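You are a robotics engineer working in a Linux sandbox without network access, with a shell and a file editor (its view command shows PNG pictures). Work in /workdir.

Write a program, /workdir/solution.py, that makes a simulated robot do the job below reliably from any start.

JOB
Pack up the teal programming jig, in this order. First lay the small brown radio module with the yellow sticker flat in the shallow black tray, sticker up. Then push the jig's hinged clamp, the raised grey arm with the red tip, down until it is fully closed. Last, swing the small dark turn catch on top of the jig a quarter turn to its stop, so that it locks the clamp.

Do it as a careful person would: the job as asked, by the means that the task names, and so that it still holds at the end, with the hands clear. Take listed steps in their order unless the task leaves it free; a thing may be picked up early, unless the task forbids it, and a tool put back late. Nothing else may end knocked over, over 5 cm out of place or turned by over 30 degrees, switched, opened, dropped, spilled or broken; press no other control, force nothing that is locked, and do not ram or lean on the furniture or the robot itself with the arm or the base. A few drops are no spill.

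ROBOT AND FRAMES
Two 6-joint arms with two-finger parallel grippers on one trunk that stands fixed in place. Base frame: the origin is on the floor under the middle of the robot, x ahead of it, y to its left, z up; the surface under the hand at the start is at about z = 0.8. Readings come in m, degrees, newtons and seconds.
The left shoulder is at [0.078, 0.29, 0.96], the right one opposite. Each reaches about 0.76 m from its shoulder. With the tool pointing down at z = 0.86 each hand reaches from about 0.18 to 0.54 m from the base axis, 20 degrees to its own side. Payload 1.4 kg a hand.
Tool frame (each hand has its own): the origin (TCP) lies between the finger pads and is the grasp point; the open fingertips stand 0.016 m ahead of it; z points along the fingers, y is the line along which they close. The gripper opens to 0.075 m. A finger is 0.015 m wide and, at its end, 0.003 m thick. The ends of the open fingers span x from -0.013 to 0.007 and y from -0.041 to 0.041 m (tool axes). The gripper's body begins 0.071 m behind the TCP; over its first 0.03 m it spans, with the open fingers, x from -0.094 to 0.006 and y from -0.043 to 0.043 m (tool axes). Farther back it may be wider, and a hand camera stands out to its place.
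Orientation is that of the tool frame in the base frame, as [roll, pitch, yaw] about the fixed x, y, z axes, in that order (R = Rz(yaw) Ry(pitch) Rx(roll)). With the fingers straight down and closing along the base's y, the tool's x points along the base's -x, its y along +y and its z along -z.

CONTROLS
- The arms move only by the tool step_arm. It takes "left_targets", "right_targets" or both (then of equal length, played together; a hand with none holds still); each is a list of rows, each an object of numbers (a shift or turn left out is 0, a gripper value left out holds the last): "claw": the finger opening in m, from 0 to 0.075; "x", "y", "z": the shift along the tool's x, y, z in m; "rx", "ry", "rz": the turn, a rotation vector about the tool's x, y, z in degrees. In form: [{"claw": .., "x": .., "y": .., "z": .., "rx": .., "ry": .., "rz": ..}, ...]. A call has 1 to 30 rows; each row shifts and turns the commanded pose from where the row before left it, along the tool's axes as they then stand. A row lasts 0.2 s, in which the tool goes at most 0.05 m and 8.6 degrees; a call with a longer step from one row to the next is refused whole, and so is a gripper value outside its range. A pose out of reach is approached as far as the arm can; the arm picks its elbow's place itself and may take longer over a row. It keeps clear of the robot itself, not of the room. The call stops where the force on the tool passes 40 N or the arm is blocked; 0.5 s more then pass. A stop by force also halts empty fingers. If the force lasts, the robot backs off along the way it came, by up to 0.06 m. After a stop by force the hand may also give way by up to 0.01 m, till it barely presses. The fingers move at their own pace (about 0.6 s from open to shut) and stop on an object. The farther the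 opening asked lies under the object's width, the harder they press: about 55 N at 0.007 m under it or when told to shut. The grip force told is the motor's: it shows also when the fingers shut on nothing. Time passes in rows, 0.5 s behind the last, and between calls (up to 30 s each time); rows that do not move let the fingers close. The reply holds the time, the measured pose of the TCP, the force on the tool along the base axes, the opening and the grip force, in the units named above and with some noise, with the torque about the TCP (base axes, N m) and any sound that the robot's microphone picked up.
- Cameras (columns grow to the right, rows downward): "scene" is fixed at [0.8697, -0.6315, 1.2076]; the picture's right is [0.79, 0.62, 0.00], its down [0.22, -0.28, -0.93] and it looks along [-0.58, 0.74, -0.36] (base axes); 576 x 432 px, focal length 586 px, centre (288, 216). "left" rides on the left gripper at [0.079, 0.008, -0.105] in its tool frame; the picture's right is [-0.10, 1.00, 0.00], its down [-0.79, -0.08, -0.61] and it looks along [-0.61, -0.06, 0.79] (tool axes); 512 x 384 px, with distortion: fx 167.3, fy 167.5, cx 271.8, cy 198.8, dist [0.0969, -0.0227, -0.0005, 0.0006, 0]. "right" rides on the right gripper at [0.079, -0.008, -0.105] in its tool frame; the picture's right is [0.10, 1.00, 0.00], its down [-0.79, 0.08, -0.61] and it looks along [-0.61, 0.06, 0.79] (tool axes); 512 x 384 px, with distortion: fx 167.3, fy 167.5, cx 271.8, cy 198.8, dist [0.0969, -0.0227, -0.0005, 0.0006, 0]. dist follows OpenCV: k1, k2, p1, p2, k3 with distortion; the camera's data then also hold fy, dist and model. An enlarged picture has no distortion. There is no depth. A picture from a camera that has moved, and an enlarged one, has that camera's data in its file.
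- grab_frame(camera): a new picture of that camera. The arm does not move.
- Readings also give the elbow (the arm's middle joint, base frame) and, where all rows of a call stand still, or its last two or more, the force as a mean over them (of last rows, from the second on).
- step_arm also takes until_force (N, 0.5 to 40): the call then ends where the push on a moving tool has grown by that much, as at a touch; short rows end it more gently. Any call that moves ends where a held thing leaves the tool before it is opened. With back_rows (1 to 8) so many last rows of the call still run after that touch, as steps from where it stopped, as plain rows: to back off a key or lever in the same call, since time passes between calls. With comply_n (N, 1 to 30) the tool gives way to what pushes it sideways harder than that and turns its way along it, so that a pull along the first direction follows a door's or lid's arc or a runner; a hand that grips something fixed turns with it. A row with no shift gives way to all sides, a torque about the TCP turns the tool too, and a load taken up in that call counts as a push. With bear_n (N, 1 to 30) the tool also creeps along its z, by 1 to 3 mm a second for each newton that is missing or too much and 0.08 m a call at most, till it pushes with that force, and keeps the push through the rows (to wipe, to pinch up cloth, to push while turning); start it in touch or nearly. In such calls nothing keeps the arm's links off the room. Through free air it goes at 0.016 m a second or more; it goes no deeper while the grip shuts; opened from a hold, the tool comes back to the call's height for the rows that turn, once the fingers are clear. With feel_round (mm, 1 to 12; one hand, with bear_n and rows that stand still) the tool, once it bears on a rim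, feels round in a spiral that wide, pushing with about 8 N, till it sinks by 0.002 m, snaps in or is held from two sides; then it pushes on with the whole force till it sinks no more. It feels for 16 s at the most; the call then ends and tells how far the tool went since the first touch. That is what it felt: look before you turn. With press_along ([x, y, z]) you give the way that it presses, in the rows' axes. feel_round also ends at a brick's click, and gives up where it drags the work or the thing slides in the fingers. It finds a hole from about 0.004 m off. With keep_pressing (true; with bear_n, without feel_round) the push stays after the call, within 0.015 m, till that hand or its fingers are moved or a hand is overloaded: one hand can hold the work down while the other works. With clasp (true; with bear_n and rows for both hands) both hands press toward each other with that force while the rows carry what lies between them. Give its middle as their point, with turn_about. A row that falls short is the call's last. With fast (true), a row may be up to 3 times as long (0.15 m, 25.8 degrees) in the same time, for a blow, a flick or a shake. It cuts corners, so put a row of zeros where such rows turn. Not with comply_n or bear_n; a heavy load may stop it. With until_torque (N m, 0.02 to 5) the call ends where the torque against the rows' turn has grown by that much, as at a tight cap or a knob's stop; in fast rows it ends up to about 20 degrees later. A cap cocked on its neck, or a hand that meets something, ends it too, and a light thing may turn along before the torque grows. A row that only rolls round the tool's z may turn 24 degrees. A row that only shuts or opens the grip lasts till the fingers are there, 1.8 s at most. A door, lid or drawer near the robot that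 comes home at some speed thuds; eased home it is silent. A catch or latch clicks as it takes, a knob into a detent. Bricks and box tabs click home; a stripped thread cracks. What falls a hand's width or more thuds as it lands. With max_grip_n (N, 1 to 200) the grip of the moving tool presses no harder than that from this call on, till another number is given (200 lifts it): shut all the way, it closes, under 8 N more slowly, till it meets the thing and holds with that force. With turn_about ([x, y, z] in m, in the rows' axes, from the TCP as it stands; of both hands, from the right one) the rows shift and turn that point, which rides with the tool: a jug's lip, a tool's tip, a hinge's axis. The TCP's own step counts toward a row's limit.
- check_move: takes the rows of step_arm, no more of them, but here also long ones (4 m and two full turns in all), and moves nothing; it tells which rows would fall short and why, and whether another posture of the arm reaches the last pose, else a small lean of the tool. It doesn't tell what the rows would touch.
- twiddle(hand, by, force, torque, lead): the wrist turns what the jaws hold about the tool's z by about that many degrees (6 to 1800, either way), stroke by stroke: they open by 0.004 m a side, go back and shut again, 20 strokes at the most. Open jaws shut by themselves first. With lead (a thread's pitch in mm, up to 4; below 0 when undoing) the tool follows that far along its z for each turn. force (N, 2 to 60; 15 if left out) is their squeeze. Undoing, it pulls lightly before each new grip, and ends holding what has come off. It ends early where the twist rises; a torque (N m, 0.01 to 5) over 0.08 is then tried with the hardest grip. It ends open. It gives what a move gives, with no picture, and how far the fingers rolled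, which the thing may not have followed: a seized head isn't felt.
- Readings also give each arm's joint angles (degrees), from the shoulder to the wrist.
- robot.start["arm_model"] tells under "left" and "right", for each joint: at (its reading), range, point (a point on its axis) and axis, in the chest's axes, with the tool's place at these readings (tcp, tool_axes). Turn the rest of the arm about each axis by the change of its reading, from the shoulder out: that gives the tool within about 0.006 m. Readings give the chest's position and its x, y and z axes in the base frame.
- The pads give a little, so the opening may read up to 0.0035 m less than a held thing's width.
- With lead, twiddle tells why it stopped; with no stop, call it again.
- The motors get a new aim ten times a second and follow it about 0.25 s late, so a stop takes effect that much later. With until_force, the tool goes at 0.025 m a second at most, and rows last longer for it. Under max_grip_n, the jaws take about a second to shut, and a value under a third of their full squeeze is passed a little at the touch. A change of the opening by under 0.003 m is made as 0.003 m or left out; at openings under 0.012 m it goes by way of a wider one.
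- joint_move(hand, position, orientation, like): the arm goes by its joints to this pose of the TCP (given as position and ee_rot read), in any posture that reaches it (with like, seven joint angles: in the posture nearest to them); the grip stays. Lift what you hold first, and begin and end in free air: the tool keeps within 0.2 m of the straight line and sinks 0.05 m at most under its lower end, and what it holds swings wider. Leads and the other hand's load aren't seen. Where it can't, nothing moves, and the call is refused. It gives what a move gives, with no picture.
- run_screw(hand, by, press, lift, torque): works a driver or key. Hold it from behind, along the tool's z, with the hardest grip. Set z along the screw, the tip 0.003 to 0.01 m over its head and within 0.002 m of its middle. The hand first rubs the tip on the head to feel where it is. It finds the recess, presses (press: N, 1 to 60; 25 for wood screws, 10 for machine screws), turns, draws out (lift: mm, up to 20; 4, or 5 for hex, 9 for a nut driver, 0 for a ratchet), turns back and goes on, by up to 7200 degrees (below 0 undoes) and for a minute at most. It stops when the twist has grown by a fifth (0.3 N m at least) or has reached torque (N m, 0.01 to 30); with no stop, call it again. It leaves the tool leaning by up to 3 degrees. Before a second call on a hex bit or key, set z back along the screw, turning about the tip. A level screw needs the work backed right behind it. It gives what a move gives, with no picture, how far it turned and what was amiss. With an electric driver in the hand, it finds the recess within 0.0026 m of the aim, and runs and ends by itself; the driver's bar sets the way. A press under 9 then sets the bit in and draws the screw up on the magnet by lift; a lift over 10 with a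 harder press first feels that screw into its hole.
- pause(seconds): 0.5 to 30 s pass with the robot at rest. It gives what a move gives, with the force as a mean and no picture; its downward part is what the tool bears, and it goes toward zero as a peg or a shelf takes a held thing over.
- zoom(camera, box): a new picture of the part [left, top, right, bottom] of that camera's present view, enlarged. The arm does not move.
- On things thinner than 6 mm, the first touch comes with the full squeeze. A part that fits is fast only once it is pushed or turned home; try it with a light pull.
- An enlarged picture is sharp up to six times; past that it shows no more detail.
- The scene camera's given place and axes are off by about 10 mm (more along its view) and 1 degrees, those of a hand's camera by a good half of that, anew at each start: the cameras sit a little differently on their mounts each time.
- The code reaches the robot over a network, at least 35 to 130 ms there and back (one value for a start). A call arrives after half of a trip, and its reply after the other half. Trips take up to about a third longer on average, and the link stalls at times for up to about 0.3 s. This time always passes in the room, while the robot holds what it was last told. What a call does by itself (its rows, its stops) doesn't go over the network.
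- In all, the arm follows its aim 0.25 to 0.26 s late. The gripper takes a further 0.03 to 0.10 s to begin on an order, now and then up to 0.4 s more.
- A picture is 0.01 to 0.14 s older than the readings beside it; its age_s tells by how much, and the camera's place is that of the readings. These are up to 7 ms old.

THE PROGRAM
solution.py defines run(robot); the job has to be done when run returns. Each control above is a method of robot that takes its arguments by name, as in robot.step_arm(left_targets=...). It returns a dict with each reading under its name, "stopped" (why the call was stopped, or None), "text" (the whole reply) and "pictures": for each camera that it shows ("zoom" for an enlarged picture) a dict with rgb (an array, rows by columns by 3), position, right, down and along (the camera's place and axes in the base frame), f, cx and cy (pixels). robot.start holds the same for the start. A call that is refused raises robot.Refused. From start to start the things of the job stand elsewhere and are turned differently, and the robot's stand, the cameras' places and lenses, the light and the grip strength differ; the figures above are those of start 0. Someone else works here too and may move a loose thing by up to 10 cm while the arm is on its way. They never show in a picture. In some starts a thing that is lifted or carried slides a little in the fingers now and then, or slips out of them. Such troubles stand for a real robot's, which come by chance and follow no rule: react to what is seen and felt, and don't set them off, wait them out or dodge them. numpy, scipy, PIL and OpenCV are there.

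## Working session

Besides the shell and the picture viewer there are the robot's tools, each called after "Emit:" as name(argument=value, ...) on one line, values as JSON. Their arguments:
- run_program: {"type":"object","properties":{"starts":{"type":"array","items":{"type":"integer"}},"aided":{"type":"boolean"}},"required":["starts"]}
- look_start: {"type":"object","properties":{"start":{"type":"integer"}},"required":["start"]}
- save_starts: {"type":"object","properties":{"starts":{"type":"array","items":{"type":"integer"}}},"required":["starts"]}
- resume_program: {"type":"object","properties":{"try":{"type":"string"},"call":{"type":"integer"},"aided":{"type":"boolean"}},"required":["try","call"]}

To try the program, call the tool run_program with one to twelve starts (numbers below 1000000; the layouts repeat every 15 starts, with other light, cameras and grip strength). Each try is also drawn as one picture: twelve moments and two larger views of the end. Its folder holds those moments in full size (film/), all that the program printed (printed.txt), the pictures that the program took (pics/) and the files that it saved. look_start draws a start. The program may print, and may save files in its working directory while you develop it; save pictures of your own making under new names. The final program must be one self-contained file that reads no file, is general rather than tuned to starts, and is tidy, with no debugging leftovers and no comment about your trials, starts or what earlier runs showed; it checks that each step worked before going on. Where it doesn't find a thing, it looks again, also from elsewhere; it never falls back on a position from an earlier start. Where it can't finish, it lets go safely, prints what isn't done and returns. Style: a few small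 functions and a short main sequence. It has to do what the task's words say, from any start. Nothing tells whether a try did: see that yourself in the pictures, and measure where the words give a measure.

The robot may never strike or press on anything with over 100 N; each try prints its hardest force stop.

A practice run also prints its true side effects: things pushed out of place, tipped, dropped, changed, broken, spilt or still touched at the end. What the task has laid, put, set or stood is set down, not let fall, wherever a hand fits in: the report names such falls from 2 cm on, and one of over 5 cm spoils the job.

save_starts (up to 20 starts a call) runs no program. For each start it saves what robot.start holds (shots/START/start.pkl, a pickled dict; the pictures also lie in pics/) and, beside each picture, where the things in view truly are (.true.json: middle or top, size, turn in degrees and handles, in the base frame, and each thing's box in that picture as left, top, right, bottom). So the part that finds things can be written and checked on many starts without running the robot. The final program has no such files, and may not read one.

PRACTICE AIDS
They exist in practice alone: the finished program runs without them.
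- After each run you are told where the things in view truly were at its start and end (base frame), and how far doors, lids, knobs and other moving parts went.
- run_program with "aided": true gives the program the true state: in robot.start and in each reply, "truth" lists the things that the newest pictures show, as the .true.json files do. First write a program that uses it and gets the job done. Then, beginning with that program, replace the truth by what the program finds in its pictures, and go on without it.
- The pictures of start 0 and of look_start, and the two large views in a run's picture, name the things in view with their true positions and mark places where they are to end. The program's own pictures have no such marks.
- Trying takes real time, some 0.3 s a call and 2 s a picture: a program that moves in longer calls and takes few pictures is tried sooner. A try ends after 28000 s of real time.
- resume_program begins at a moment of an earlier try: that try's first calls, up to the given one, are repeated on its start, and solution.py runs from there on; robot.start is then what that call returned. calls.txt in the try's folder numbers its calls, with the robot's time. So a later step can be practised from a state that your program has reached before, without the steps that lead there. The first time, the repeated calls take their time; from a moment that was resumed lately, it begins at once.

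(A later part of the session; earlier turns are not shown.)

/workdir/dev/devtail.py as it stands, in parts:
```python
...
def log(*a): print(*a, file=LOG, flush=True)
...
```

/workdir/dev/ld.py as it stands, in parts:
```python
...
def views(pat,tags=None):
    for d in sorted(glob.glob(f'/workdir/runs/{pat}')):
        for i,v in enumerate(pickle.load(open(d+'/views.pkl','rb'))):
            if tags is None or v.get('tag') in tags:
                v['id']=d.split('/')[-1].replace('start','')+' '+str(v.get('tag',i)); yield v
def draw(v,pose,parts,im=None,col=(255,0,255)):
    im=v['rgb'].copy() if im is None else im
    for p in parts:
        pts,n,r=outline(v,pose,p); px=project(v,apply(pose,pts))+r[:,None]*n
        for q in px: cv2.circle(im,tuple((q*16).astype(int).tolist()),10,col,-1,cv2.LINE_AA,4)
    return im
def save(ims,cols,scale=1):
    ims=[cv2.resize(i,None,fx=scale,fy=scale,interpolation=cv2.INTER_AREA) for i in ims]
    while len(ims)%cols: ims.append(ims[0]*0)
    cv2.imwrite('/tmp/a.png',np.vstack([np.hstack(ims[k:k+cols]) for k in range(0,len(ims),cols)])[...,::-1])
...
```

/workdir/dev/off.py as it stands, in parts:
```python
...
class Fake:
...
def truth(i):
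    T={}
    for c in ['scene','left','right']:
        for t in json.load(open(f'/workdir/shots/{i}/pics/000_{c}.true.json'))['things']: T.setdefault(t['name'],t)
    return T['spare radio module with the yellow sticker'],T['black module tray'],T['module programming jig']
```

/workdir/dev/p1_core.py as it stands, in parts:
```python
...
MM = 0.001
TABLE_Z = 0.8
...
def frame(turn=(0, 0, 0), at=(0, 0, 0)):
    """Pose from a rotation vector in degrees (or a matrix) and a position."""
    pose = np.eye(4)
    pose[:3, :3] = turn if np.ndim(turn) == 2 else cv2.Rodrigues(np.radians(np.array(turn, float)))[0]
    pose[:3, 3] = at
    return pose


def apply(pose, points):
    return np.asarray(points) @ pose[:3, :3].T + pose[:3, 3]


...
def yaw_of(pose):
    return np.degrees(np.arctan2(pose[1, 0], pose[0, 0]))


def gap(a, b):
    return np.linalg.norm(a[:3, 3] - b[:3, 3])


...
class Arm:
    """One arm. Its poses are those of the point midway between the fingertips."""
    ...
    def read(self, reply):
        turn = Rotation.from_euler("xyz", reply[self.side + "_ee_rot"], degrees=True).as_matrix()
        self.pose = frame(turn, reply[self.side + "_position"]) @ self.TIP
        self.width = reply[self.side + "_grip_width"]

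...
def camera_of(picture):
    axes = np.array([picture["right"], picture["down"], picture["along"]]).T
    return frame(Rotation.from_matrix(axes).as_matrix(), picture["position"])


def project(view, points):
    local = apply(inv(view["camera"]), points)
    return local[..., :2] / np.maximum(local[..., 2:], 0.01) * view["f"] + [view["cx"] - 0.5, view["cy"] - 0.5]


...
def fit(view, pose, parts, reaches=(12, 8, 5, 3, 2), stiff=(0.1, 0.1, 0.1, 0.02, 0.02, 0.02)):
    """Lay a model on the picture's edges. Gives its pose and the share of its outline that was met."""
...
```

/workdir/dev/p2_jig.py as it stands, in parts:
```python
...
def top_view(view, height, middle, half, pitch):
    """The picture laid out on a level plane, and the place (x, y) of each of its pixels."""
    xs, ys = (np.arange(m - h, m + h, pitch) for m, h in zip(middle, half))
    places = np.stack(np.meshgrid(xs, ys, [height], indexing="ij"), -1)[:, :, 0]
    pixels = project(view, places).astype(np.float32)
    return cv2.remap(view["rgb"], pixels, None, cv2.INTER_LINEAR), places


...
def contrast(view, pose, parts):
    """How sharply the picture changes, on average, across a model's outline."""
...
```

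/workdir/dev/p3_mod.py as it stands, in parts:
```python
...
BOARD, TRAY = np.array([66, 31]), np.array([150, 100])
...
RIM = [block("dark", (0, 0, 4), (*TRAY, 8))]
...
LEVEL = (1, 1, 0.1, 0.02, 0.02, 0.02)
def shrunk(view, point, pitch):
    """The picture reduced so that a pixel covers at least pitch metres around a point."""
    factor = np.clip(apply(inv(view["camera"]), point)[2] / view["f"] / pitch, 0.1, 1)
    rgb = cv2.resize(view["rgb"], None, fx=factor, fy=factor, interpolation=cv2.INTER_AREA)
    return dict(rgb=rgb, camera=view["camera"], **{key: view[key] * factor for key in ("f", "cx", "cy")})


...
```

View /tmp/a.png

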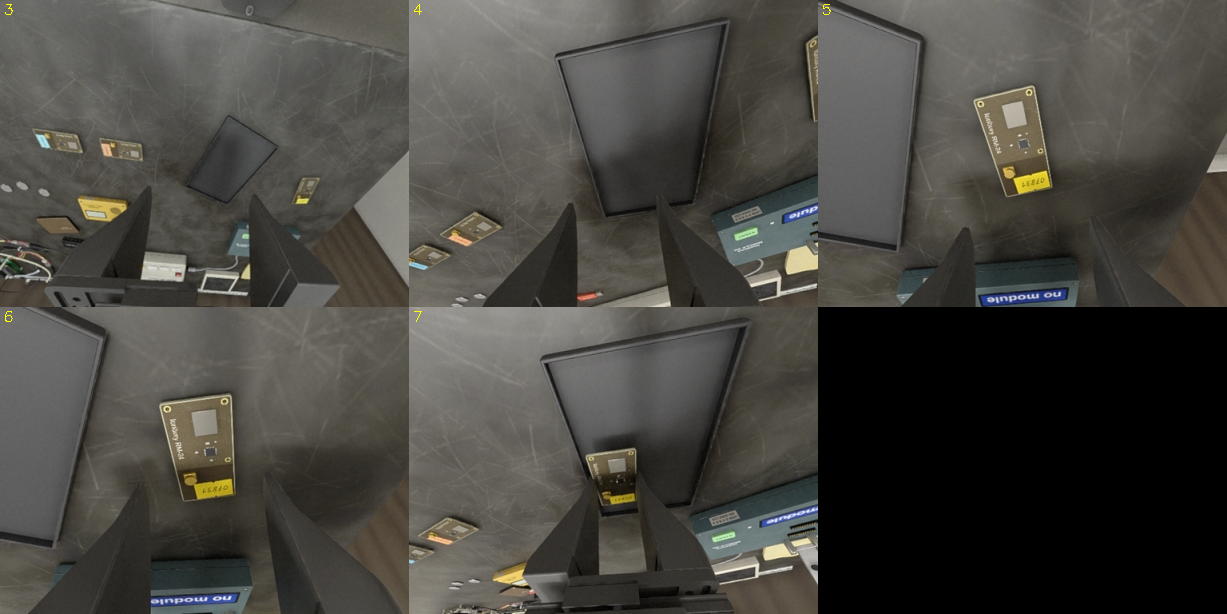

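```bash
cd /workdir/dev; cat > t13.py <<'EOF'
exec(open('ld.py').read()); exec(open('p3_mod.py').read()); from off import *
import sys
def und(p):
    K=np.array([[p['f'],0,p['cx']-.5],[0,p['fy'],p['cy']-.5],[0,0,1]]); f=p['f']*1.2
    K2=np.array([[f,0,270],[0,f,240],[0,0,1]])
    return dict(rgb=cv2.undistort(p['rgb'],K,p['dist'],None,K2),camera=camera_of(p),f=f,cx=270.5,cy=240.5)
def items(kind):
    if 'a' in kind:
        for v in views('010_*',['survey1','survey2','mod90','mod35','tray35','tray90']):
            t=v['truth']['black module tray']; yield v['id'],v,t['centre'][:2]
    if 'b' in kind:
        for s,c,ks in ((4,(.418,-.042),(5,6,7)),(4,(.397,-.091),(3,4)),(6,(.485,-.167),range(2,10)),(11,(.349,-.023),range(2,12))):
            for k,v in enumerate(views(f'012_start{s}')):
                if k in ks: yield v['id'],v,c
    if 'c' in kind:
        for i in range(35):
            s=Fake(i).start; m,t,j=truth(i)
            yield f'{i}r',und(s['pictures']['right']),t['centre'][:2]
    if 's' in kind:
        for i in range(35):
            s=Fake(i).start; m,t,j=truth(i); p=s['pictures']['scene']
            yield f'{i}s',dict(p,camera=camera_of(p)),t['centre'][:2]
def scored(view,guesses):
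    out=[]
    for g in guesses:
        pose = fit(shrunk(view, g[:3, 3], 0.001), g, RIM, (12,8,5,3,2), LEVEL)[0]
        pose, share = fit(view, pose, RIM, (3, 2), LEVEL)
        out.append((share*contrast(view,pose,RIM),pose))
    return out
def evaluate(G,kind):
    for name,v,c in items(kind):
        px=project(v,np.array([*c,0.8])); vis=0<px[0]<v['rgb'].shape[1] and 0<px[1]<v['rgb'].shape[0]
        t0=time.time(); gs=G(v); t1=time.time(); S=scored(v,gs)
        d=lambda q:np.linalg.norm(q[:2,3]-c)
        good=max([(s,-k) for k,(s,p) in enumerate(S) if d(p)<0.045],default=(0,-9)); bad=max([(s,k) for k,(s,p) in enumerate(S) if d(p)>=0.045],default=(0,0))
        rank=next((k for k,g in enumerate(gs) if d(g)<0.04),-1)
        flag='' if good[0]>max(0.3,bad[0]+0.1) else ('  <<<' if vis else '  (out)')
        if flag or bad[0]>0.15 or rank>1 or len(sys.argv)>2:
            print(f"{name:18s} good {good[0]:.2f} rank {rank} bad {bad[0]:.2f} {S[bad[1]][1][:3,3]*1000 if bad[0]>0.15 else ''} t {t1-t0:.1f}+{time.time()-t1:.1f}{flag}",flush=True)

def tray_guesses(view):
    pitch, found = 0.002, []
    top, places = top_view(view, TABLE_Z + 0.008, (0.38, -0.12), (0.4, 0.4), pitch)
    grey = cv2.GaussianBlur(np.log(top.mean(2, dtype=np.float32) + 10), (0, 0), 0.7)
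    seen = cv2.erode((top.max(2) > 0).astype(np.uint8), np.ones((7, 7))).astype(np.float32)
    allowed = (places[..., 0] < 0.6).astype(np.float32)
    length, width = (TRAY * MM / pitch).astype(int)
    for yaw in range(0, 180, 4):
        warp = cv2.getRotationMatrix2D((len(top) / 2, len(top) / 2), -yaw, 1)
        turned, mask, inside = (cv2.warpAffine(m, warp, m.shape) for m in (grey, seen, allowed))
        score = -9 * (inside < 0.5)
        for axis, (apart, run) in enumerate(((length, width), (width, length))):
            slope = np.gradient(turned, axis=axis) * (mask > 0.99)
            line = np.minimum(np.abs(cv2.blur(slope, (9, 1)[::1 - 2 * axis])), CLIP) / CLIP
            side = cv2.blur(cv2.dilate(line, np.ones((3, 3))), (int(run * 0.8), 1)[::1 - 2 * axis])
            side = cv2.dilate(side, np.ones((7, 1)[::1 - 2 * axis]))
            score = score + np.roll(side, apart // 2, axis) + np.roll(side, -apart // 2, axis) - PEN * cv2.blur(line, (int(width * 0.7), int(length * 0.7)))
        _, best, _, at = cv2.minMaxLoc(cv2.blur(score.astype('f4'), (5, 5)))
        column, row = cv2.invertAffineTransform(warp) @ (*at, 1)
        found.append((best, yaw, places[0, 0] + (row * pitch, column * pitch, -0.008)))
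    peaks = [f for k, f in enumerate(found) if f[0] >= max(found[k - 1][0], found[(k + 1) % len(found)][0])]
    return [frame((0, 0, yaw), at) for _, yaw, at in sorted(peaks, key=lambda f: -f[0])[:5]]
CLIP,PEN=0.06,2
if __name__=='__main__': evaluate(tray_guesses,sys.argv[1])
EOF
(python t13.py ab > /tmp/o1.txt &  python t13.py c > /tmp/o2.txt; wait); cat /tmp/o1.txt /tmp/o2.txt
```

```text
010_12 survey2     good 0.00 rank -1 bad 0.06  t 0.4+0.4  (out)
010_12 mod90       good 0.00 rank -1 bad 0.06  t 0.3+0.3  (out)
010_12 mod35       good 0.00 rank -1 bad 0.06  t 0.3+0.3  (out)
010_12 tray35      good 0.66 rank 0 bad 0.15 [286.74 186.82 803.82] t 0.3+0.3
010_14 mod90       good 0.00 rank -1 bad 0.03  t 0.3+0.3  (out)
010_14 mod35       good 0.00 rank -1 bad 0.01  t 0.3+0.3  (out)
010_2 survey2      good 0.00 rank -1 bad 0.04  t 0.3+0.3  <<<
010_2 mod90        good 0.00 rank -1 bad 0.09  t 0.3+0.2  (out)
010_2 mod35        good 0.00 rank -1 bad 0.03  t 0.3+0.3  (out)
010_2 tray35       good 0.60 rank 0 bad 0.18 [ 568.04 -338.84  799.26] t 0.3+0.4
010_4 mod90        good 0.00 rank -1 bad 0.07  t 0.3+0.3  (out)
010_4 mod35        good 0.00 rank -1 bad 0.03  t 0.3+0.3  (out)
010_6 survey1      good 0.24 rank 0 bad 0.03  t 0.3+0.3  <<<
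010_6 survey2      good 0.26 rank 0 bad 0.05  t 0.3+0.3  <<<
010_6 mod90        good 0.00 rank -1 bad 0.16 [664.35  25.56 747.94] t 0.3+0.3  (out)
010_6 mod35        good 0.00 rank -1 bad 0.05  t 0.3+0.3  (out)
010_6 tray35       good 0.00 rank -1 bad 0.17 [ 568.64 -231.3   811.23] t 0.3+0.4  <<<
010_7 survey2      good 0.24 rank 0 bad 0.05  t 0.3+0.3  <<<
010_7 mod90        good 0.00 rank -1 bad 0.05  t 0.3+0.2  (out)
010_7 mod35        good 0.00 rank -1 bad 0.03  t 0.3+0.3  (out)
010_7 tray35       good 0.52 rank 0 bad 0.17 [577.93 -79.47 795.46] t 0.3+0.3
010_9 survey2      good 0.13 rank 3 bad 0.04  t 0.3+0.3  (out)
010_9 mod90        good 0.00 rank -1 bad 0.06  t 0.3+0.3  (out)
010_9 mod35        good 0.00 rank -1 bad 0.03  t 0.3+0.3  (out)
012_4 5            good 0.10 rank 2 bad 0.04  t 0.3+0.3  <<<
012_4 6            good 0.00 rank -1 bad 0.09  t 0.3+0.3  (out)
012_4 7            good 0.00 rank -1 bad 0.09  t 0.3+0.3  <<<
012_6 2            good 0.23 rank 3 bad 0.03  t 0.3+0.3  <<<
012_6 3            good 0.00 rank -1 bad 0.16 [ 627.5  -186.59  788.57] t 0.3+0.3  <<<
012_6 4            good 0.00 rank -1 bad 0.06  t 0.3+0.3  (out)
012_6 5            good 0.00 rank -1 bad 0.06  t 0.2+0.3  (out)
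012_6 6            good 0.00 rank -1 bad 0.05  t 0.3+0.3  (out)
012_6 7            good 0.00 rank -1 bad 0.05  t 0.3+0.3  <<<
012_6 8            good 0.00 rank -1 bad 0.08  t 0.3+0.3  <<<
012_6 9            good 0.00 rank -1 bad 0.16 [ 627.33 -165.34  788.37] t 0.3+0.3  <<<
012_11 2           good 0.30 rank 0 bad 0.08  t 0.3+0.3  <<<
012_11 4           good 0.00 rank -1 bad 0.06  t 0.3+0.4  (out)
012_11 5           good 0.00 rank -1 bad 0.05  t 0.3+0.3  (out)
012_11 6           good 0.00 rank -1 bad 0.06  t 0.3+0.2  <<<
012_11 7           good 0.00 rank -1 bad 0.06  t 0.3+0.3  <<<
0r                 good 0.29 rank 0 bad 0.04  t 0.5+0.5  <<<
2r                 good 0.24 rank -1 bad 0.06  t 0.5+0.2  <<<
6r                 good 0.00 rank -1 bad 0.13  t 0.3+0.3  <<<
7r                 good 0.15 rank 0 bad 0.07  t 0.3+0.2  <<<
8r                 good 0.61 rank 0 bad 0.24 [204.34 125.12 791.67] t 0.3+0.3
9r                 good 0.27 rank 0 bad 0.01  t 0.3+0.2  <<<
10r                good 0.40 rank 0 bad 0.20 [204.63  23.77 814.46] t 0.3+0.3
11r                good 0.13 rank 1 bad 0.14  t 0.3+0.3  <<<
12r                good 0.25 rank 0 bad 0.10  t 0.3+0.3  <<<
13r                good 0.22 rank 0 bad 0.06  t 0.3+0.2  <<<
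14r                good 0.00 rank -1 bad 0.11  t 0.3+0.3  <<<
15r                good 0.12 rank 0 bad 0.04  t 0.3+0.3  <<<
17r                good 0.28 rank 0 bad 0.10  t 0.3+0.3  <<<
19r                good 0.27 rank 0 bad 0.09  t 0.3+0.4  <<<
21r                good 0.00 rank -1 bad 0.06  t 0.3+0.3  <<<
22r                good 0.20 rank 0 bad 0.09  t 0.3+0.3  <<<
23r                good 0.47 rank 0 bad 0.21 [211.66  -2.82 801.48] t 0.3+0.3
24r                good 0.26 rank 0 bad 0.06  t 0.3+0.3  <<<
26r                good 0.26 rank 0 bad 0.22 [214.87 134.47 795.34] t 0.3+0.3  <<<
28r                good 0.27 rank 0 bad 0.10  t 0.4+0.3  <<<
29r                good 0.21 rank 0 bad 0.06  t 0.3+0.3  <<<
30r                good 0.21 rank 0 bad 0.11  t 0.3+0.3  <<<
31r                good 0.28 rank 0 bad 0.02  t 0.4+0.4  <<<
```

```bash
cd /workdir/dev; cat > t14.py <<'EOF'
exec(open('ld.py').read()); exec(open('p3_mod.py').read())
ims=[]
for s,ks in ((6,(3,7,9)),(11,(6,7)),(4,(7,))):
    V=list(views(f'012_start{s}'))
    for k in ks:
        v=V[k]; top,_=top_view(v,0.808,(0.42,-0.12),(0.192,0.192),0.001)
        ims.append((255*(np.hstack([v['rgb'],top[::-1,::-1][:384,:384]])/255.)**.75).astype('u1'))
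save(ims,2,0.85)
EOF
python t14.py
```

```text
(no output)
```

View /tmp/a.png

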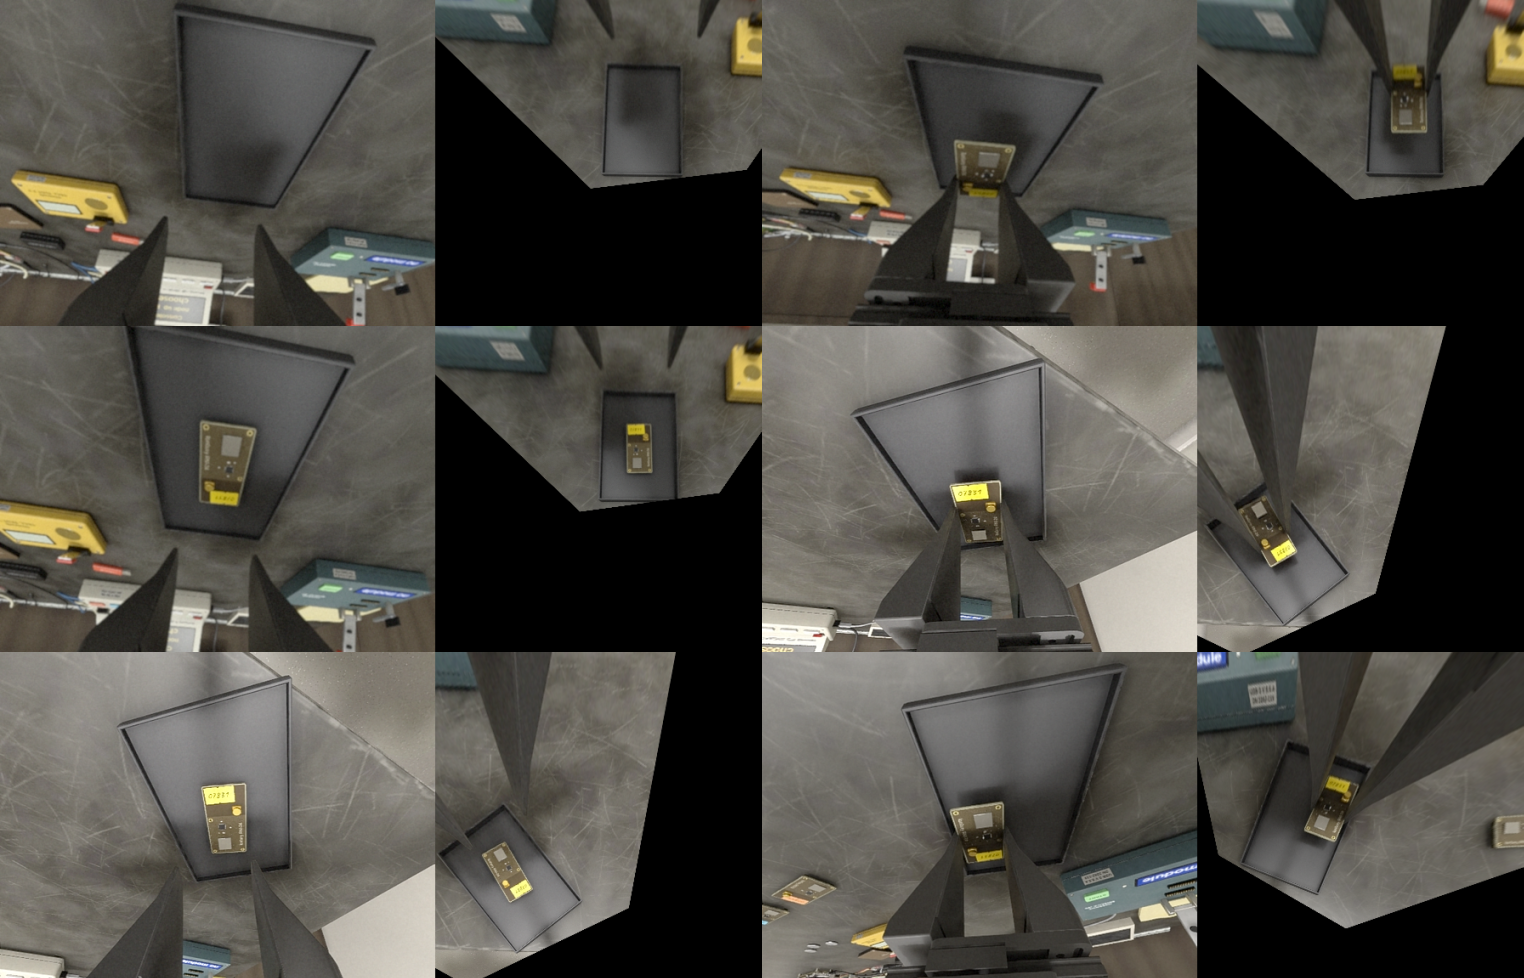

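```bash
cd /workdir/dev; python - <<'EOF'
s=open('t13.py').read()
a=s.index('def tray_guesses'); b=s.index("CLIP,PEN=")
s=s[:a]+'''def tray_guesses(view):
    """Rough poses of the tray: edges in a rectangle of about its size with a plain inside, as seen from above."""
    pitch, eye, found = 0.002, view["camera"][:3, 3], []
    top, places = top_view(view, TABLE_Z + 0.008, (0.38, -0.12), (0.4, 0.4), pitch)
    grey = cv2.GaussianBlur(np.log(top.mean(2, dtype=np.float32) + 10), (0, 0), 0.7)
    grey[top.max(2) == 0] = np.nan
    for yaw in range(0, 180, 4):
        warp = cv2.getRotationMatrix2D((len(top) / 2, len(top) / 2), -yaw, 1)
        turned, ahead = (cv2.warpAffine(m, warp, m.shape, borderValue=np.nan) for m in (grey, places[..., 0]))
        lines = [np.minimum(np.abs(cv2.blur(np.nan_to_num(np.gradient(turned, axis=axis)), along)) / CLIP, 1)
                 for axis, along in enumerate(((9, 1), (1, 9)))]
        busy = cv2.blur(sum(lines), (35, 52))
        ends, sides = (cv2.blur(cv2.dilate(line, np.ones((DIL, DIL))), run) for line, run in zip(lines, ((40, 1), (1, 60))))
        for scale in np.arange(0.82, 1.19, 0.06):
            length, width = (TRAY * MM / pitch * scale / 2).round().astype(int)
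            score = sum(np.roll(ends, way * length, 0) + np.roll(sides, way * width, 1) for way in (-1, 1)) - PEN * busy
            _, best, _, at = cv2.minMaxLoc(score, (ahead < 0.62).astype(np.uint8))
            column, row = cv2.invertAffineTransform(warp) @ (*at, 1)
            spot = places[0, 0] + (row * pitch, column * pitch, 0)
            found.append((best, frame((0, 0, yaw), eye + (spot - eye) / scale - (0, 0, 0.008))))
    guesses = []
    for _, pose in sorted(found, key=lambda f: -f[0]):
        if len(guesses) < 8 and sum(gap(pose, other) < 0.05 for other in guesses) < 3:
            guesses.append(pose)
    return guesses
'''+"CLIP,PEN,DIL=0.06,2,3\n"+s[s.index("if __name__"):]
s=s.replace("flag='' if good[0]>max(0.3,bad[0]+0.1)","flag='' if good[0]>max(0.2,bad[0]+0.1)").replace("if flag or bad[0]>0.15 or rank>1 or","if '<' in flag or bad[0]>0.17 or rank>0 or")
open('t13.py','w').write(s)
EOF
(python t13.py ab > /tmp/o1.txt &  python t13.py c > /tmp/o2.txt; wait); cat /tmp/o1.txt /tmp/o2.txt
```

```text
010_2 survey2      good 0.23 rank 6 bad 0.14  t 0.4+0.4  <<<
012_4 5            good 0.00 rank -1 bad 0.05  t 0.4+0.4  <<<
012_4 6            good 0.00 rank -1 bad 0.29 [661.82  80.46 768.4 ] t 0.4+0.5  (out)
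012_4 7            good 0.00 rank -1 bad 0.26 [653.39  46.09 761.75] t 0.4+0.4  <<<
012_6 5            good 0.00 rank -1 bad 0.27 [653.35  53.94 790.11] t 0.3+0.4  (out)
012_6 6            good 0.00 rank -1 bad 0.41 [718.97  69.74 755.5 ] t 0.4+0.4  (out)
012_6 7            good 0.00 rank -1 bad 0.09  t 0.4+0.4  <<<
012_6 8            good 0.00 rank -1 bad 0.08  t 0.4+0.4  <<<
012_6 9            good 0.00 rank -1 bad 0.16 [ 627.32 -165.41  788.42] t 0.4+0.4  <<<
012_11 6           good 0.00 rank -1 bad 0.11  t 0.4+0.4  <<<
012_11 7           good 0.77 rank 3 bad 0.06  t 0.4+0.4
2r                 good 0.24 rank -1 bad 0.23 [733.86   5.51 716.1 ] t 0.4+0.4  <<<
6r                 good 0.00 rank -1 bad 0.13  t 0.4+0.4  <<<
7r                 good 0.15 rank 0 bad -0.00  t 0.4+0.3  <<<
8r                 good 0.61 rank 0 bad 0.24 [204.34 125.07 791.68] t 0.4+0.4
10r                good 0.40 rank 0 bad 0.20 [204.64  23.81 814.45] t 0.4+0.4
11r                good 0.00 rank -1 bad 0.14  t 0.4+0.4  <<<
14r                good 0.00 rank -1 bad 0.06  t 0.4+0.4  <<<
15r                good 0.13 rank 0 bad 0.05  t 0.4+0.4  <<<
21r                good 0.00 rank -1 bad 0.06  t 0.4+0.5  <<<
22r                good 0.20 rank 0 bad 0.00  t 0.4+0.4  <<<
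26r                good 0.27 rank 0 bad 0.22 [214.86 134.42 795.39] t 0.4+0.4  <<<
```

```bash
cd /workdir/dev; cat > t14.py <<'EOF'
import sys; sys.argv=['x','abc']
exec(open('t13.py').read().replace("__name__=='__main__'","0"))
want=['010_2 survey2','012_4 7','012_6 7','012_6 2','012_11 6','2r','6r','7r','11r','14r','15r','21r']
ims=[]
for n,v,c in items('abc'):
    if n in want:
        top,_=top_view(v,0.808,(0.38,-0.12),(0.3,0.3),0.002)
        t=cv2.GaussianBlur(top.astype('f4'),(0,0),1.5)+10
        m=np.log(t[...,2]**2/t[...,0]/t[...,1])/2; m-=np.median(m[top.max(2)>0])
        a=(255*(top/255.)**.75).astype('u1'); b=np.repeat(np.clip(128+m*900,0,255).astype('u1')[...,None],3,2)
        im=np.hstack([a[::-1,::-1],b[::-1,::-1]]).copy(); cv2.putText(im,n,(3,290),0,.5,(255,255,0)); ims.append(im)
save(ims,3,0.85)
EOF
python t14.py
```

```text
(no output)
```

View /tmp/a.png

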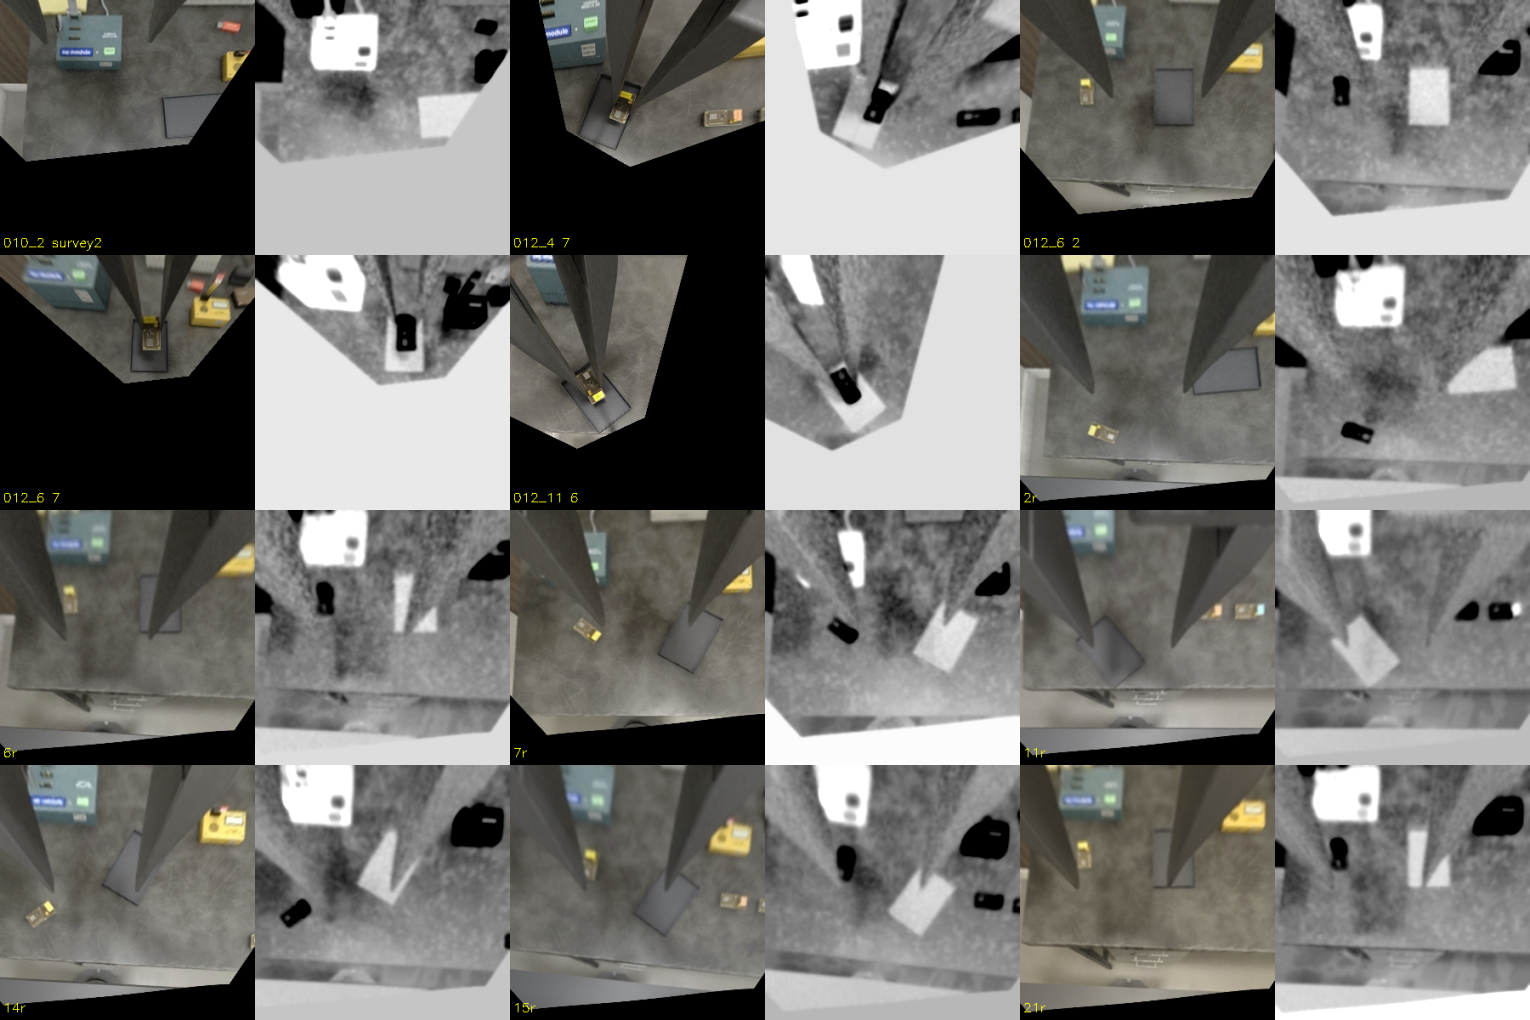

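```bash
cd /workdir/dev; python - <<'EOF'
s=open('t13.py').read()
a=s.index('def tray_guesses'); b=s.index("CLIP,PEN,")
s=s[:a]+'''def tray_guesses(view):
    """Rough poses of the tray: seen from above, a grey rectangle of about its size that is bluer than the table."""
    pitch, eye, found = 0.003, view["camera"][:3, 3], []
    top, places = top_view(view, TABLE_Z + 0.004, (0.42, -0.14), (0.42, 0.42), pitch)
    r, g, b = np.log(cv2.GaussianBlur(top.astype(np.float32), (0, 0), 1) + 10).transpose(2, 0, 1)
    table = (cv2.erode(top.max(2), np.ones((5, 5))) > 0) & (abs(places[..., 0] - 0.42) < 0.24) & (places[..., 1] < 0.2)
    if not table.any():
        return []
    grey = table & (abs(r - g - np.median((r - g)[table])) < 0.08)
    tint = b - (r + g) / 2
    tint -= np.percentile(tint[grey], 40)
    votes = np.clip(tint / 0.04 - 1, -0.3, 1) * grey
    for yaw in range(0, 180, 3):
        warp = cv2.getRotationMatrix2D((len(top) / 2, len(top) / 2), -yaw, 1)
        turned = cv2.warpAffine(votes, warp, votes.shape)
        for scale in np.arange(0.82, 1.19, 0.04):
            size = (TRAY[::-1] * MM / pitch * scale).round().astype(int)
            _, best, _, at = cv2.minMaxLoc(cv2.blur(turned, size) * scale ** 2)
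            column, row = cv2.invertAffineTransform(warp) @ (*at, 1)
            spot = places[0, 0] + (row * pitch, column * pitch, 0)
            found.append((best, scale, frame((0, 0, yaw), eye + (spot - eye) / scale - (0, 0, 0.004))))
    found.sort(key=lambda f: -f[0])
    global TOP; TOP=found[0][0]
    return list({scale: pose for best, scale, pose in found[::-1] if best > max(0.15, 0.85 * found[0][0])}.values())
'''+s[b:]
s=s.replace("{flag}\"","{flag} top {TOP:.2f} n {len(gs)}\"").replace(" or rank>0 or"," or (good[0]==0 and gs) or").replace("S[bad[1]][1][:3,3]*1000 if","S[bad[1]][1][:3,3]*1000 if S and")
open('t13.py','w').write(s)
EOF
(python t13.py ab > /tmp/o1.txt &  python t13.py cs > /tmp/o2.txt; wait); cat /tmp/o1.txt /tmp/o2.txt
```

```text
010_12 mod90       good 0.00 rank -1 bad -0.00  t 0.2+0.0  (out) top 0.22 n 10
010_12 mod35       good 0.00 rank -1 bad 0.01  t 0.2+0.5  (out) top 0.19 n 10
010_14 mod90       good 0.00 rank -1 bad 0.03  t 0.2+0.4  (out) top 0.70 n 7
010_14 mod35       good 0.00 rank -1 bad 0.00  t 0.2+0.5  (out) top 0.34 n 10
012_4 5            good 0.10 rank 0 bad 0.00  t 0.2+0.2  <<< top 0.52 n 5
012_4 7            good 0.06 rank -1 bad 0.06  t 0.2+0.6  <<< top 0.52 n 10
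012_6 6            good 0.00 rank -1 bad 0.11  t 0.3+0.3  (out) top 0.16 n 4
012_6 8            good 0.67 rank 0 bad 0.23 [ 402.48 -154.51  820.95] t 0.2+0.6 top 0.32 n 10
012_11 4           good 0.00 rank -1 bad 0.04  t 0.3+0.5  (out) top 0.16 n 10
012_11 6           good 0.27 rank 2 bad 0.18 [313.32 -51.11 796.57] t 0.3+0.6  <<< top 0.53 n 10
6r                 good 0.08 rank 0 bad 0.00  t 0.2+0.4  <<< top 0.28 n 6
7r                 good 0.15 rank 1 bad 0.01  t 0.2+0.4  <<< top 0.88 n 7
11r                good 0.13 rank 0 bad 0.05  t 0.2+0.5  <<< top 0.79 n 9
14r                good 0.14 rank 0 bad 0.00  t 0.2+0.4  <<< top 0.55 n 8
15r                good 0.13 rank 2 bad 0.00  t 0.2+0.4  <<< top 0.82 n 8
21r                good 0.11 rank 0 bad 0.00  t 0.2+0.4  <<< top 0.39 n 7
22r                good 0.20 rank 0 bad 0.00  t 0.2+0.5  <<< top 0.92 n 8
4s                 good 0.91 rank 0 bad 0.72 [ 414.83 -169.52  766.48] t 0.2+0.4 top 0.42 n 8
15s                good 0.00 rank 0 bad 0.88 [ 333.   -159.22  785.83] t 0.2+0.5  <<< top 0.72 n 9
```

```bash
cd /workdir/dev; cat > t14.py <<'EOF'
import sys; sys.argv=['x','abc']
exec(open('t13.py').read().replace("__name__=='__main__'","0"))
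want=['012_4 7','012_11 6','012_6 3']
ims=[];ims2=[]
for n,v,c in items('b'):
    if n in want:
        gs=tray_guesses(v); S=scored(v,gs); im=(255*(v['rgb']/255.)**.75).astype('u1'); im2=im.copy()
        print(n)
        for g,(s,p) in zip(gs,S):
            print('  ',g[:3,3]*1000,round(yaw_of(g)),'->',p[:3,3]*1000,round(yaw_of(p)),round(s,2))
        draw(v,gs[-1],RIM,im); draw(v,gs[len(gs)//2],RIM,im,(0,255,0)); draw(v,max(S,key=lambda s:s[0])[1],RIM,im2)
        ims.append(im); ims2.append(im2)
save(ims+ims2,3,1)
EOF
python t14.py
```

```text
012_4 7
   [333.8  -50.08 813.95] 57 -> [334.37 -57.15 813.11] 69 0.03
   [332.01 -48.24 817.33] 54 -> [331.57 -57.71 816.07] 69 0.03
   [344.16 -50.67 806.43] 60 -> [342.96 -55.37 804.52] 69 0.03
   [346.81 -49.14 802.23] 60 -> [347.03 -54.5  800.32] 69 0.04
   [352.33 -49.01 797.68] 60 -> [351.13 -53.66 796.1 ] 69 0.04
   [360.4  -52.65 792.75] 63 -> [357.15 -52.39 789.96] 69 0.05
   [371.45 -49.28 781.51] 66 -> [364.95 -50.8  781.93] 69 0.06
   [363.98 -50.92 787.38] 63 -> [364.92 -50.82 781.9 ] 69 0.06
   [378.7  -50.28 775.07] 63 -> [375.08 -48.62 771.52] 69 0.06
   [338.3  -50.2  810.33] 57 -> [316.84 -60.68 831.01] 69 0.02
012_6 3
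   [ 482.95 -166.85  784.38] 0 -> [ 484.99 -169.5   782.8 ] -1 0.64
   [ 476.29 -167.8   791.03] 177 -> [ 485.01 -169.52  782.78] 179 0.64
   [ 450.31 -167.12  812.78] 0 -> [ 485.03 -169.48  782.74] -1 0.63
   [ 492.   -168.87  777.11] 0 -> [ 484.99 -169.51  782.8 ] -1 0.64
   [ 456.42 -168.77  807.96] 0 -> [ 485.01 -169.49  782.77] -1 0.63
   [ 470.13 -169.42  797.13] 0 -> [ 485.03 -169.49  782.73] -1 0.63
   [ 444.63 -165.59  817.27] 0 -> [ 454.61 -166.73  804.93] 0 0.08
   [ 463.01 -167.61  802.76] 0 -> [ 485.04 -169.49  782.72] -1 0.63
   [ 439.34 -166.7   821.45] 0 -> [ 461.95 -167.54  798.55] 0 0.09
012_11 6
   [308.64 -49.8  802.18] 36 -> [313.32 -51.11 796.57] 38 0.18
   [296.01 -53.53 813.68] 33 -> [327.21 -40.17 796.45] 38 0.26
   [321.3  -46.34 787.62] 108 -> [324.46 -49.99 781.44] 107 0.0
   [313.4  -47.42 797.73] 36 -> [327.25 -40.13 796.51] 38 0.26
   [305.91 -54.3  806.31] 36 -> [327.21 -40.15 796.47] 38 0.26
   [324.82 -37.25 781.86] 132 -> [319.07 -21.29 789.39] 128 0.22
   [291.66 -58.79 817.  ] 33 -> [327.23 -40.15 796.46] 38 0.26
   [321.42 -46.11 792.89] 108 -> [326.44 -55.99 791.37] 111 0.0
   [301.36 -53.94 810.13] 33 -> [327.22 -40.16 796.45] 38 0.26
   [328.07 -41.11 775.54] 132 -> [337.   -33.37 759.82] 128 0.27
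```

View /tmp/a.png

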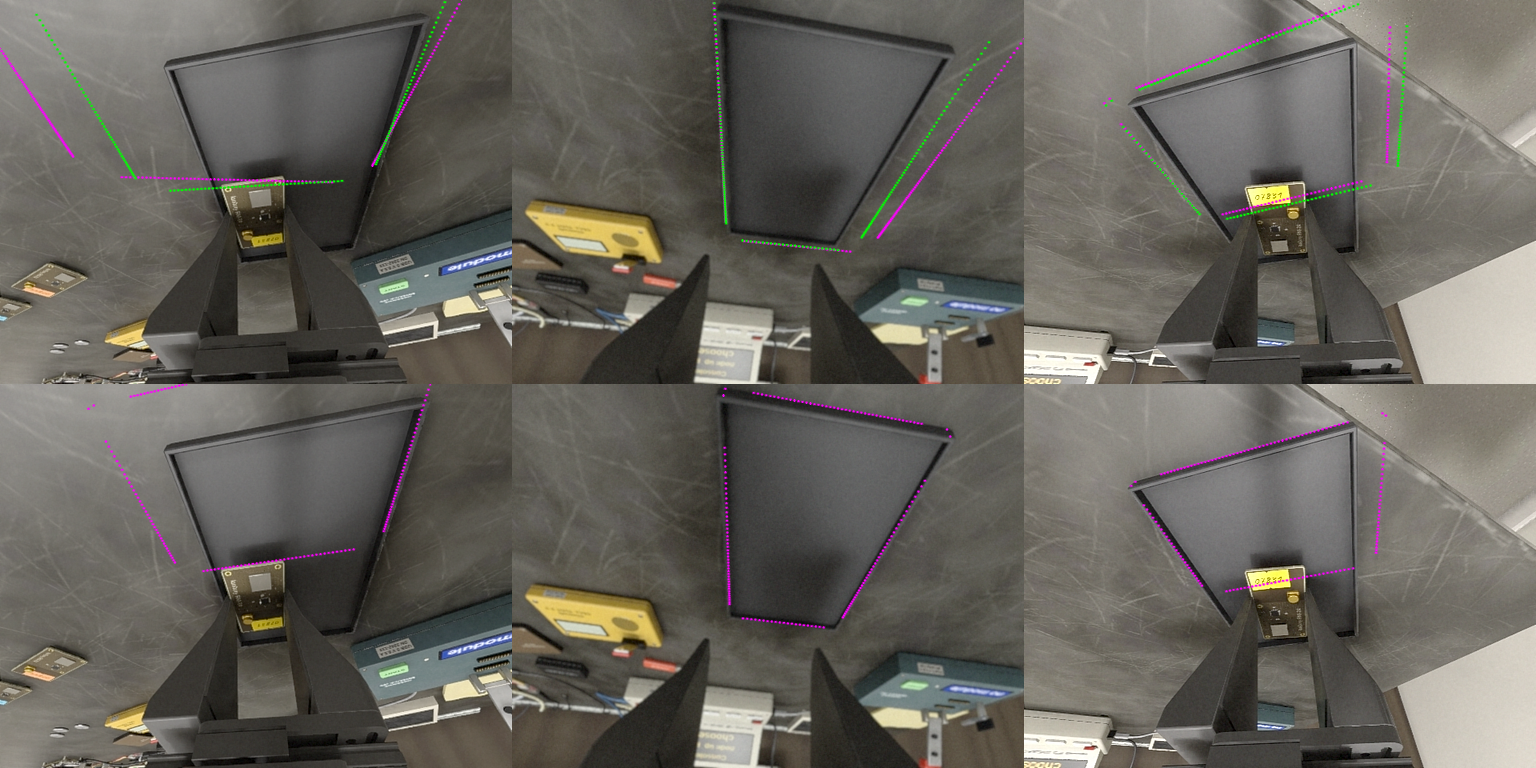

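```bash
cd /workdir/dev; python - <<'EOF'
s=open('t13.py').read()
s=s.replace("def tray_guesses(view):",'''HULL=np.array([[-8,-1,2],[8,-1,2],[8,4,2],[-75,-1,-80],[8,-1,-80],[8,32,-80],[-75,32,-80]])*MM
def masked(v,hand,width):
    rgb=v['rgb'].copy()
    for side in (1,-1):
        px=project(v,apply(hand,(HULL+(0,width/2,0))*(1,side,1)))
        cv2.fillConvexPoly(rgb,cv2.convexHull(px.astype(np.int32)),0)
    v['clear']=rgb; return v
def tray_guesses(view):''')
s=s.replace("top_view(view, TABLE_Z + 0.004, (0.42","top_view(dict(view,rgb=view.get('clear',view['rgb'])), TABLE_Z + 0.004, (0.42")
s=s.replace("-0.3, 1)","NEG, 1)").replace("CLIP,PEN,DIL=","NEG=-0.7;CLIP,PEN,DIL=")
s=s.replace("if k in ks: yield v['id'],v,c","if k in ks: yield v['id'],masked(v,v['hand'],0.031 if (s,k) in ((4,7),(6,7),(6,8),(11,6)) else 0.075 if k<3 or (s,k)==(4,3) else 0.045 if (s,k) in ((6,9),(11,7)) else 0.055),c")
s=s.replace("yield f'{i}r',und(s['pictures']['right']),t['centre'][:2]","yield f'{i}r',masked(und(s['pictures']['right']),Arm(Fake(i),'right').pose,0.075),t['centre'][:2]")
open('t13.py','w').write(s)
s=open('t14.py').read()
s=s.replace("v['rgb']/255.","v['clear']/255.")
open('t14.py','w').write(s)
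EOF
(python t13.py ab > /tmp/o1.txt &  python t13.py c > /tmp/o2.txt; wait); cat /tmp/o1.txt /tmp/o2.txt; python t14.py | grep -v '^  '
```

```text
010_12 mod90       good 0.00 rank -1 bad -0.00  t 0.2+0.0  (out) top 0.22 n 10
010_12 mod35       good 0.00 rank -1 bad 0.01  t 0.2+0.5  (out) top 0.19 n 10
010_14 mod90       good 0.00 rank -1 bad 0.00  t 0.2+0.4  (out) top 0.69 n 7
010_14 mod35       good 0.00 rank -1 bad 0.00  t 0.2+0.5  (out) top 0.33 n 10
012_4 5            good 0.10 rank 0 bad 0.00  t 0.2+0.3  <<< top 0.54 n 5
012_4 7            good 0.00 rank -1 bad 0.06  t 0.2+0.6  <<< top 0.47 n 10
012_11 4           good 0.00 rank -1 bad 0.04  t 0.2+0.4  (out) top 0.19 n 10
6r                 good 0.00 rank -1 bad 0.00  t 0.3+0.0  <<< top 0.09 n 0
7r                 good 0.15 rank 0 bad 0.01  t 0.2+0.4  <<< top 0.81 n 7
11r                good 0.13 rank 0 bad 0.00  t 0.2+0.5  <<< top 0.75 n 9
14r                good 0.14 rank 0 bad 0.00  t 0.2+0.5  <<< top 0.53 n 10
15r                good 0.12 rank 0 bad 0.01  t 0.2+0.4  <<< top 0.58 n 8
21r                good 0.11 rank 0 bad 0.00  t 0.2+0.4  <<< top 0.28 n 7
22r                good 0.20 rank 0 bad 0.00  t 0.2+0.5  <<< top 0.71 n 8
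012_4 7
012_6 3
012_11 6
```

View /tmp/a.png

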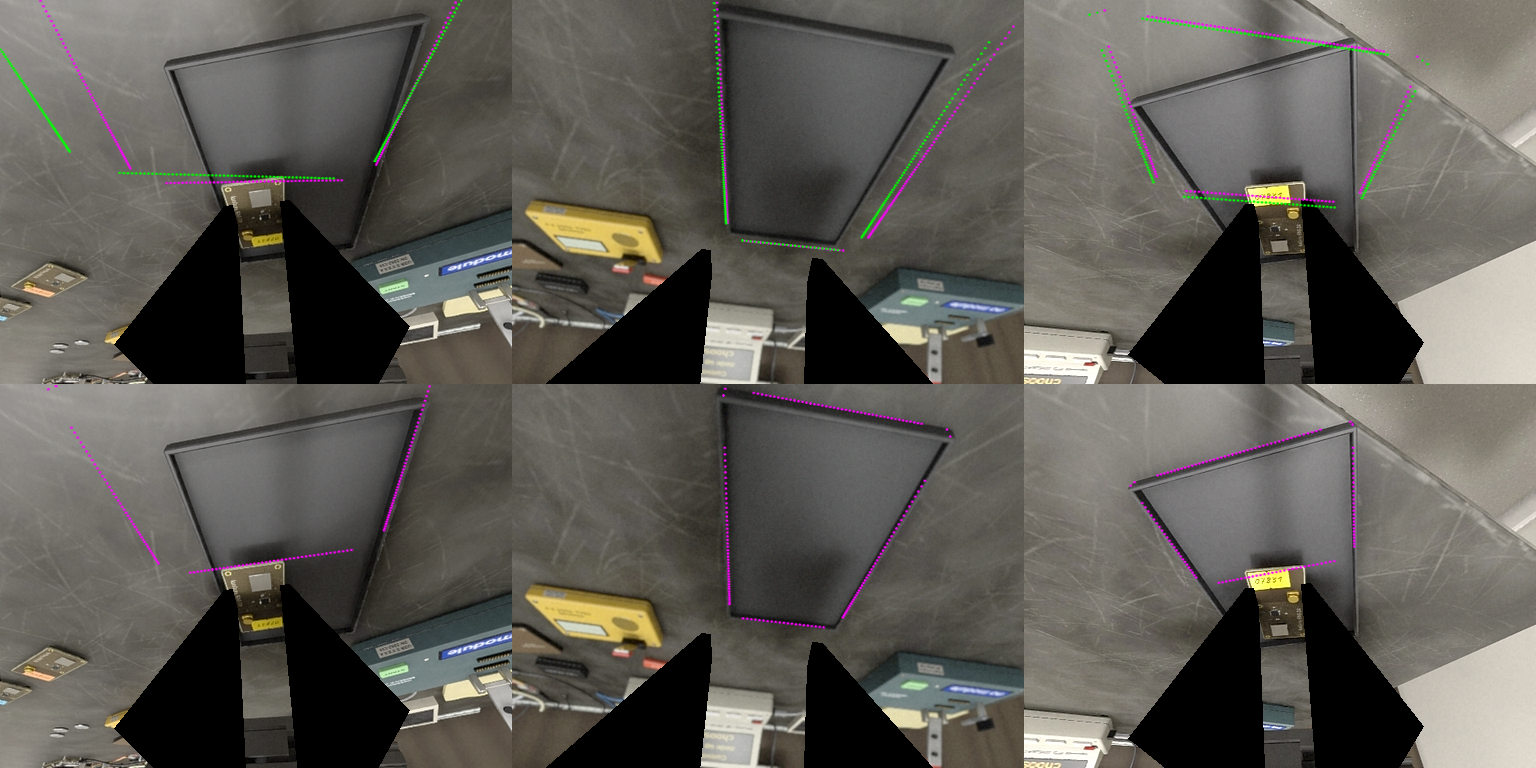

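```bash
cd /workdir/dev; sed -i 's/^    for yaw in range(0, 180, 3):/    global VOT; VOT=(votes,tint*grey)\n&/' t13.py; cat > t15.py <<'EOF'
import sys; sys.argv=['x','abc']
exec(open('t13.py').read().replace("__name__=='__main__'","0"))
want=['012_4 7','012_11 6','012_6 3','012_6 7','012_4 4','012_11 7']
ims=[];ims2=[]
for n,v,c in items('b'):
    if n in want:
        gs=tray_guesses(v)
        f=lambda m:cv2.resize(np.repeat(np.clip(m,0,255).astype('u1')[...,None],3,2)[60:210,80:230][::-1,::-1],None,fx=1.7,fy=1.7)
        ims.append(f(128+127*VOT[0])); ims2.append(f(128+1000*VOT[1]))
save(ims+ims2,6,1)
EOF
python t15.py
```

```text
(no output)
```

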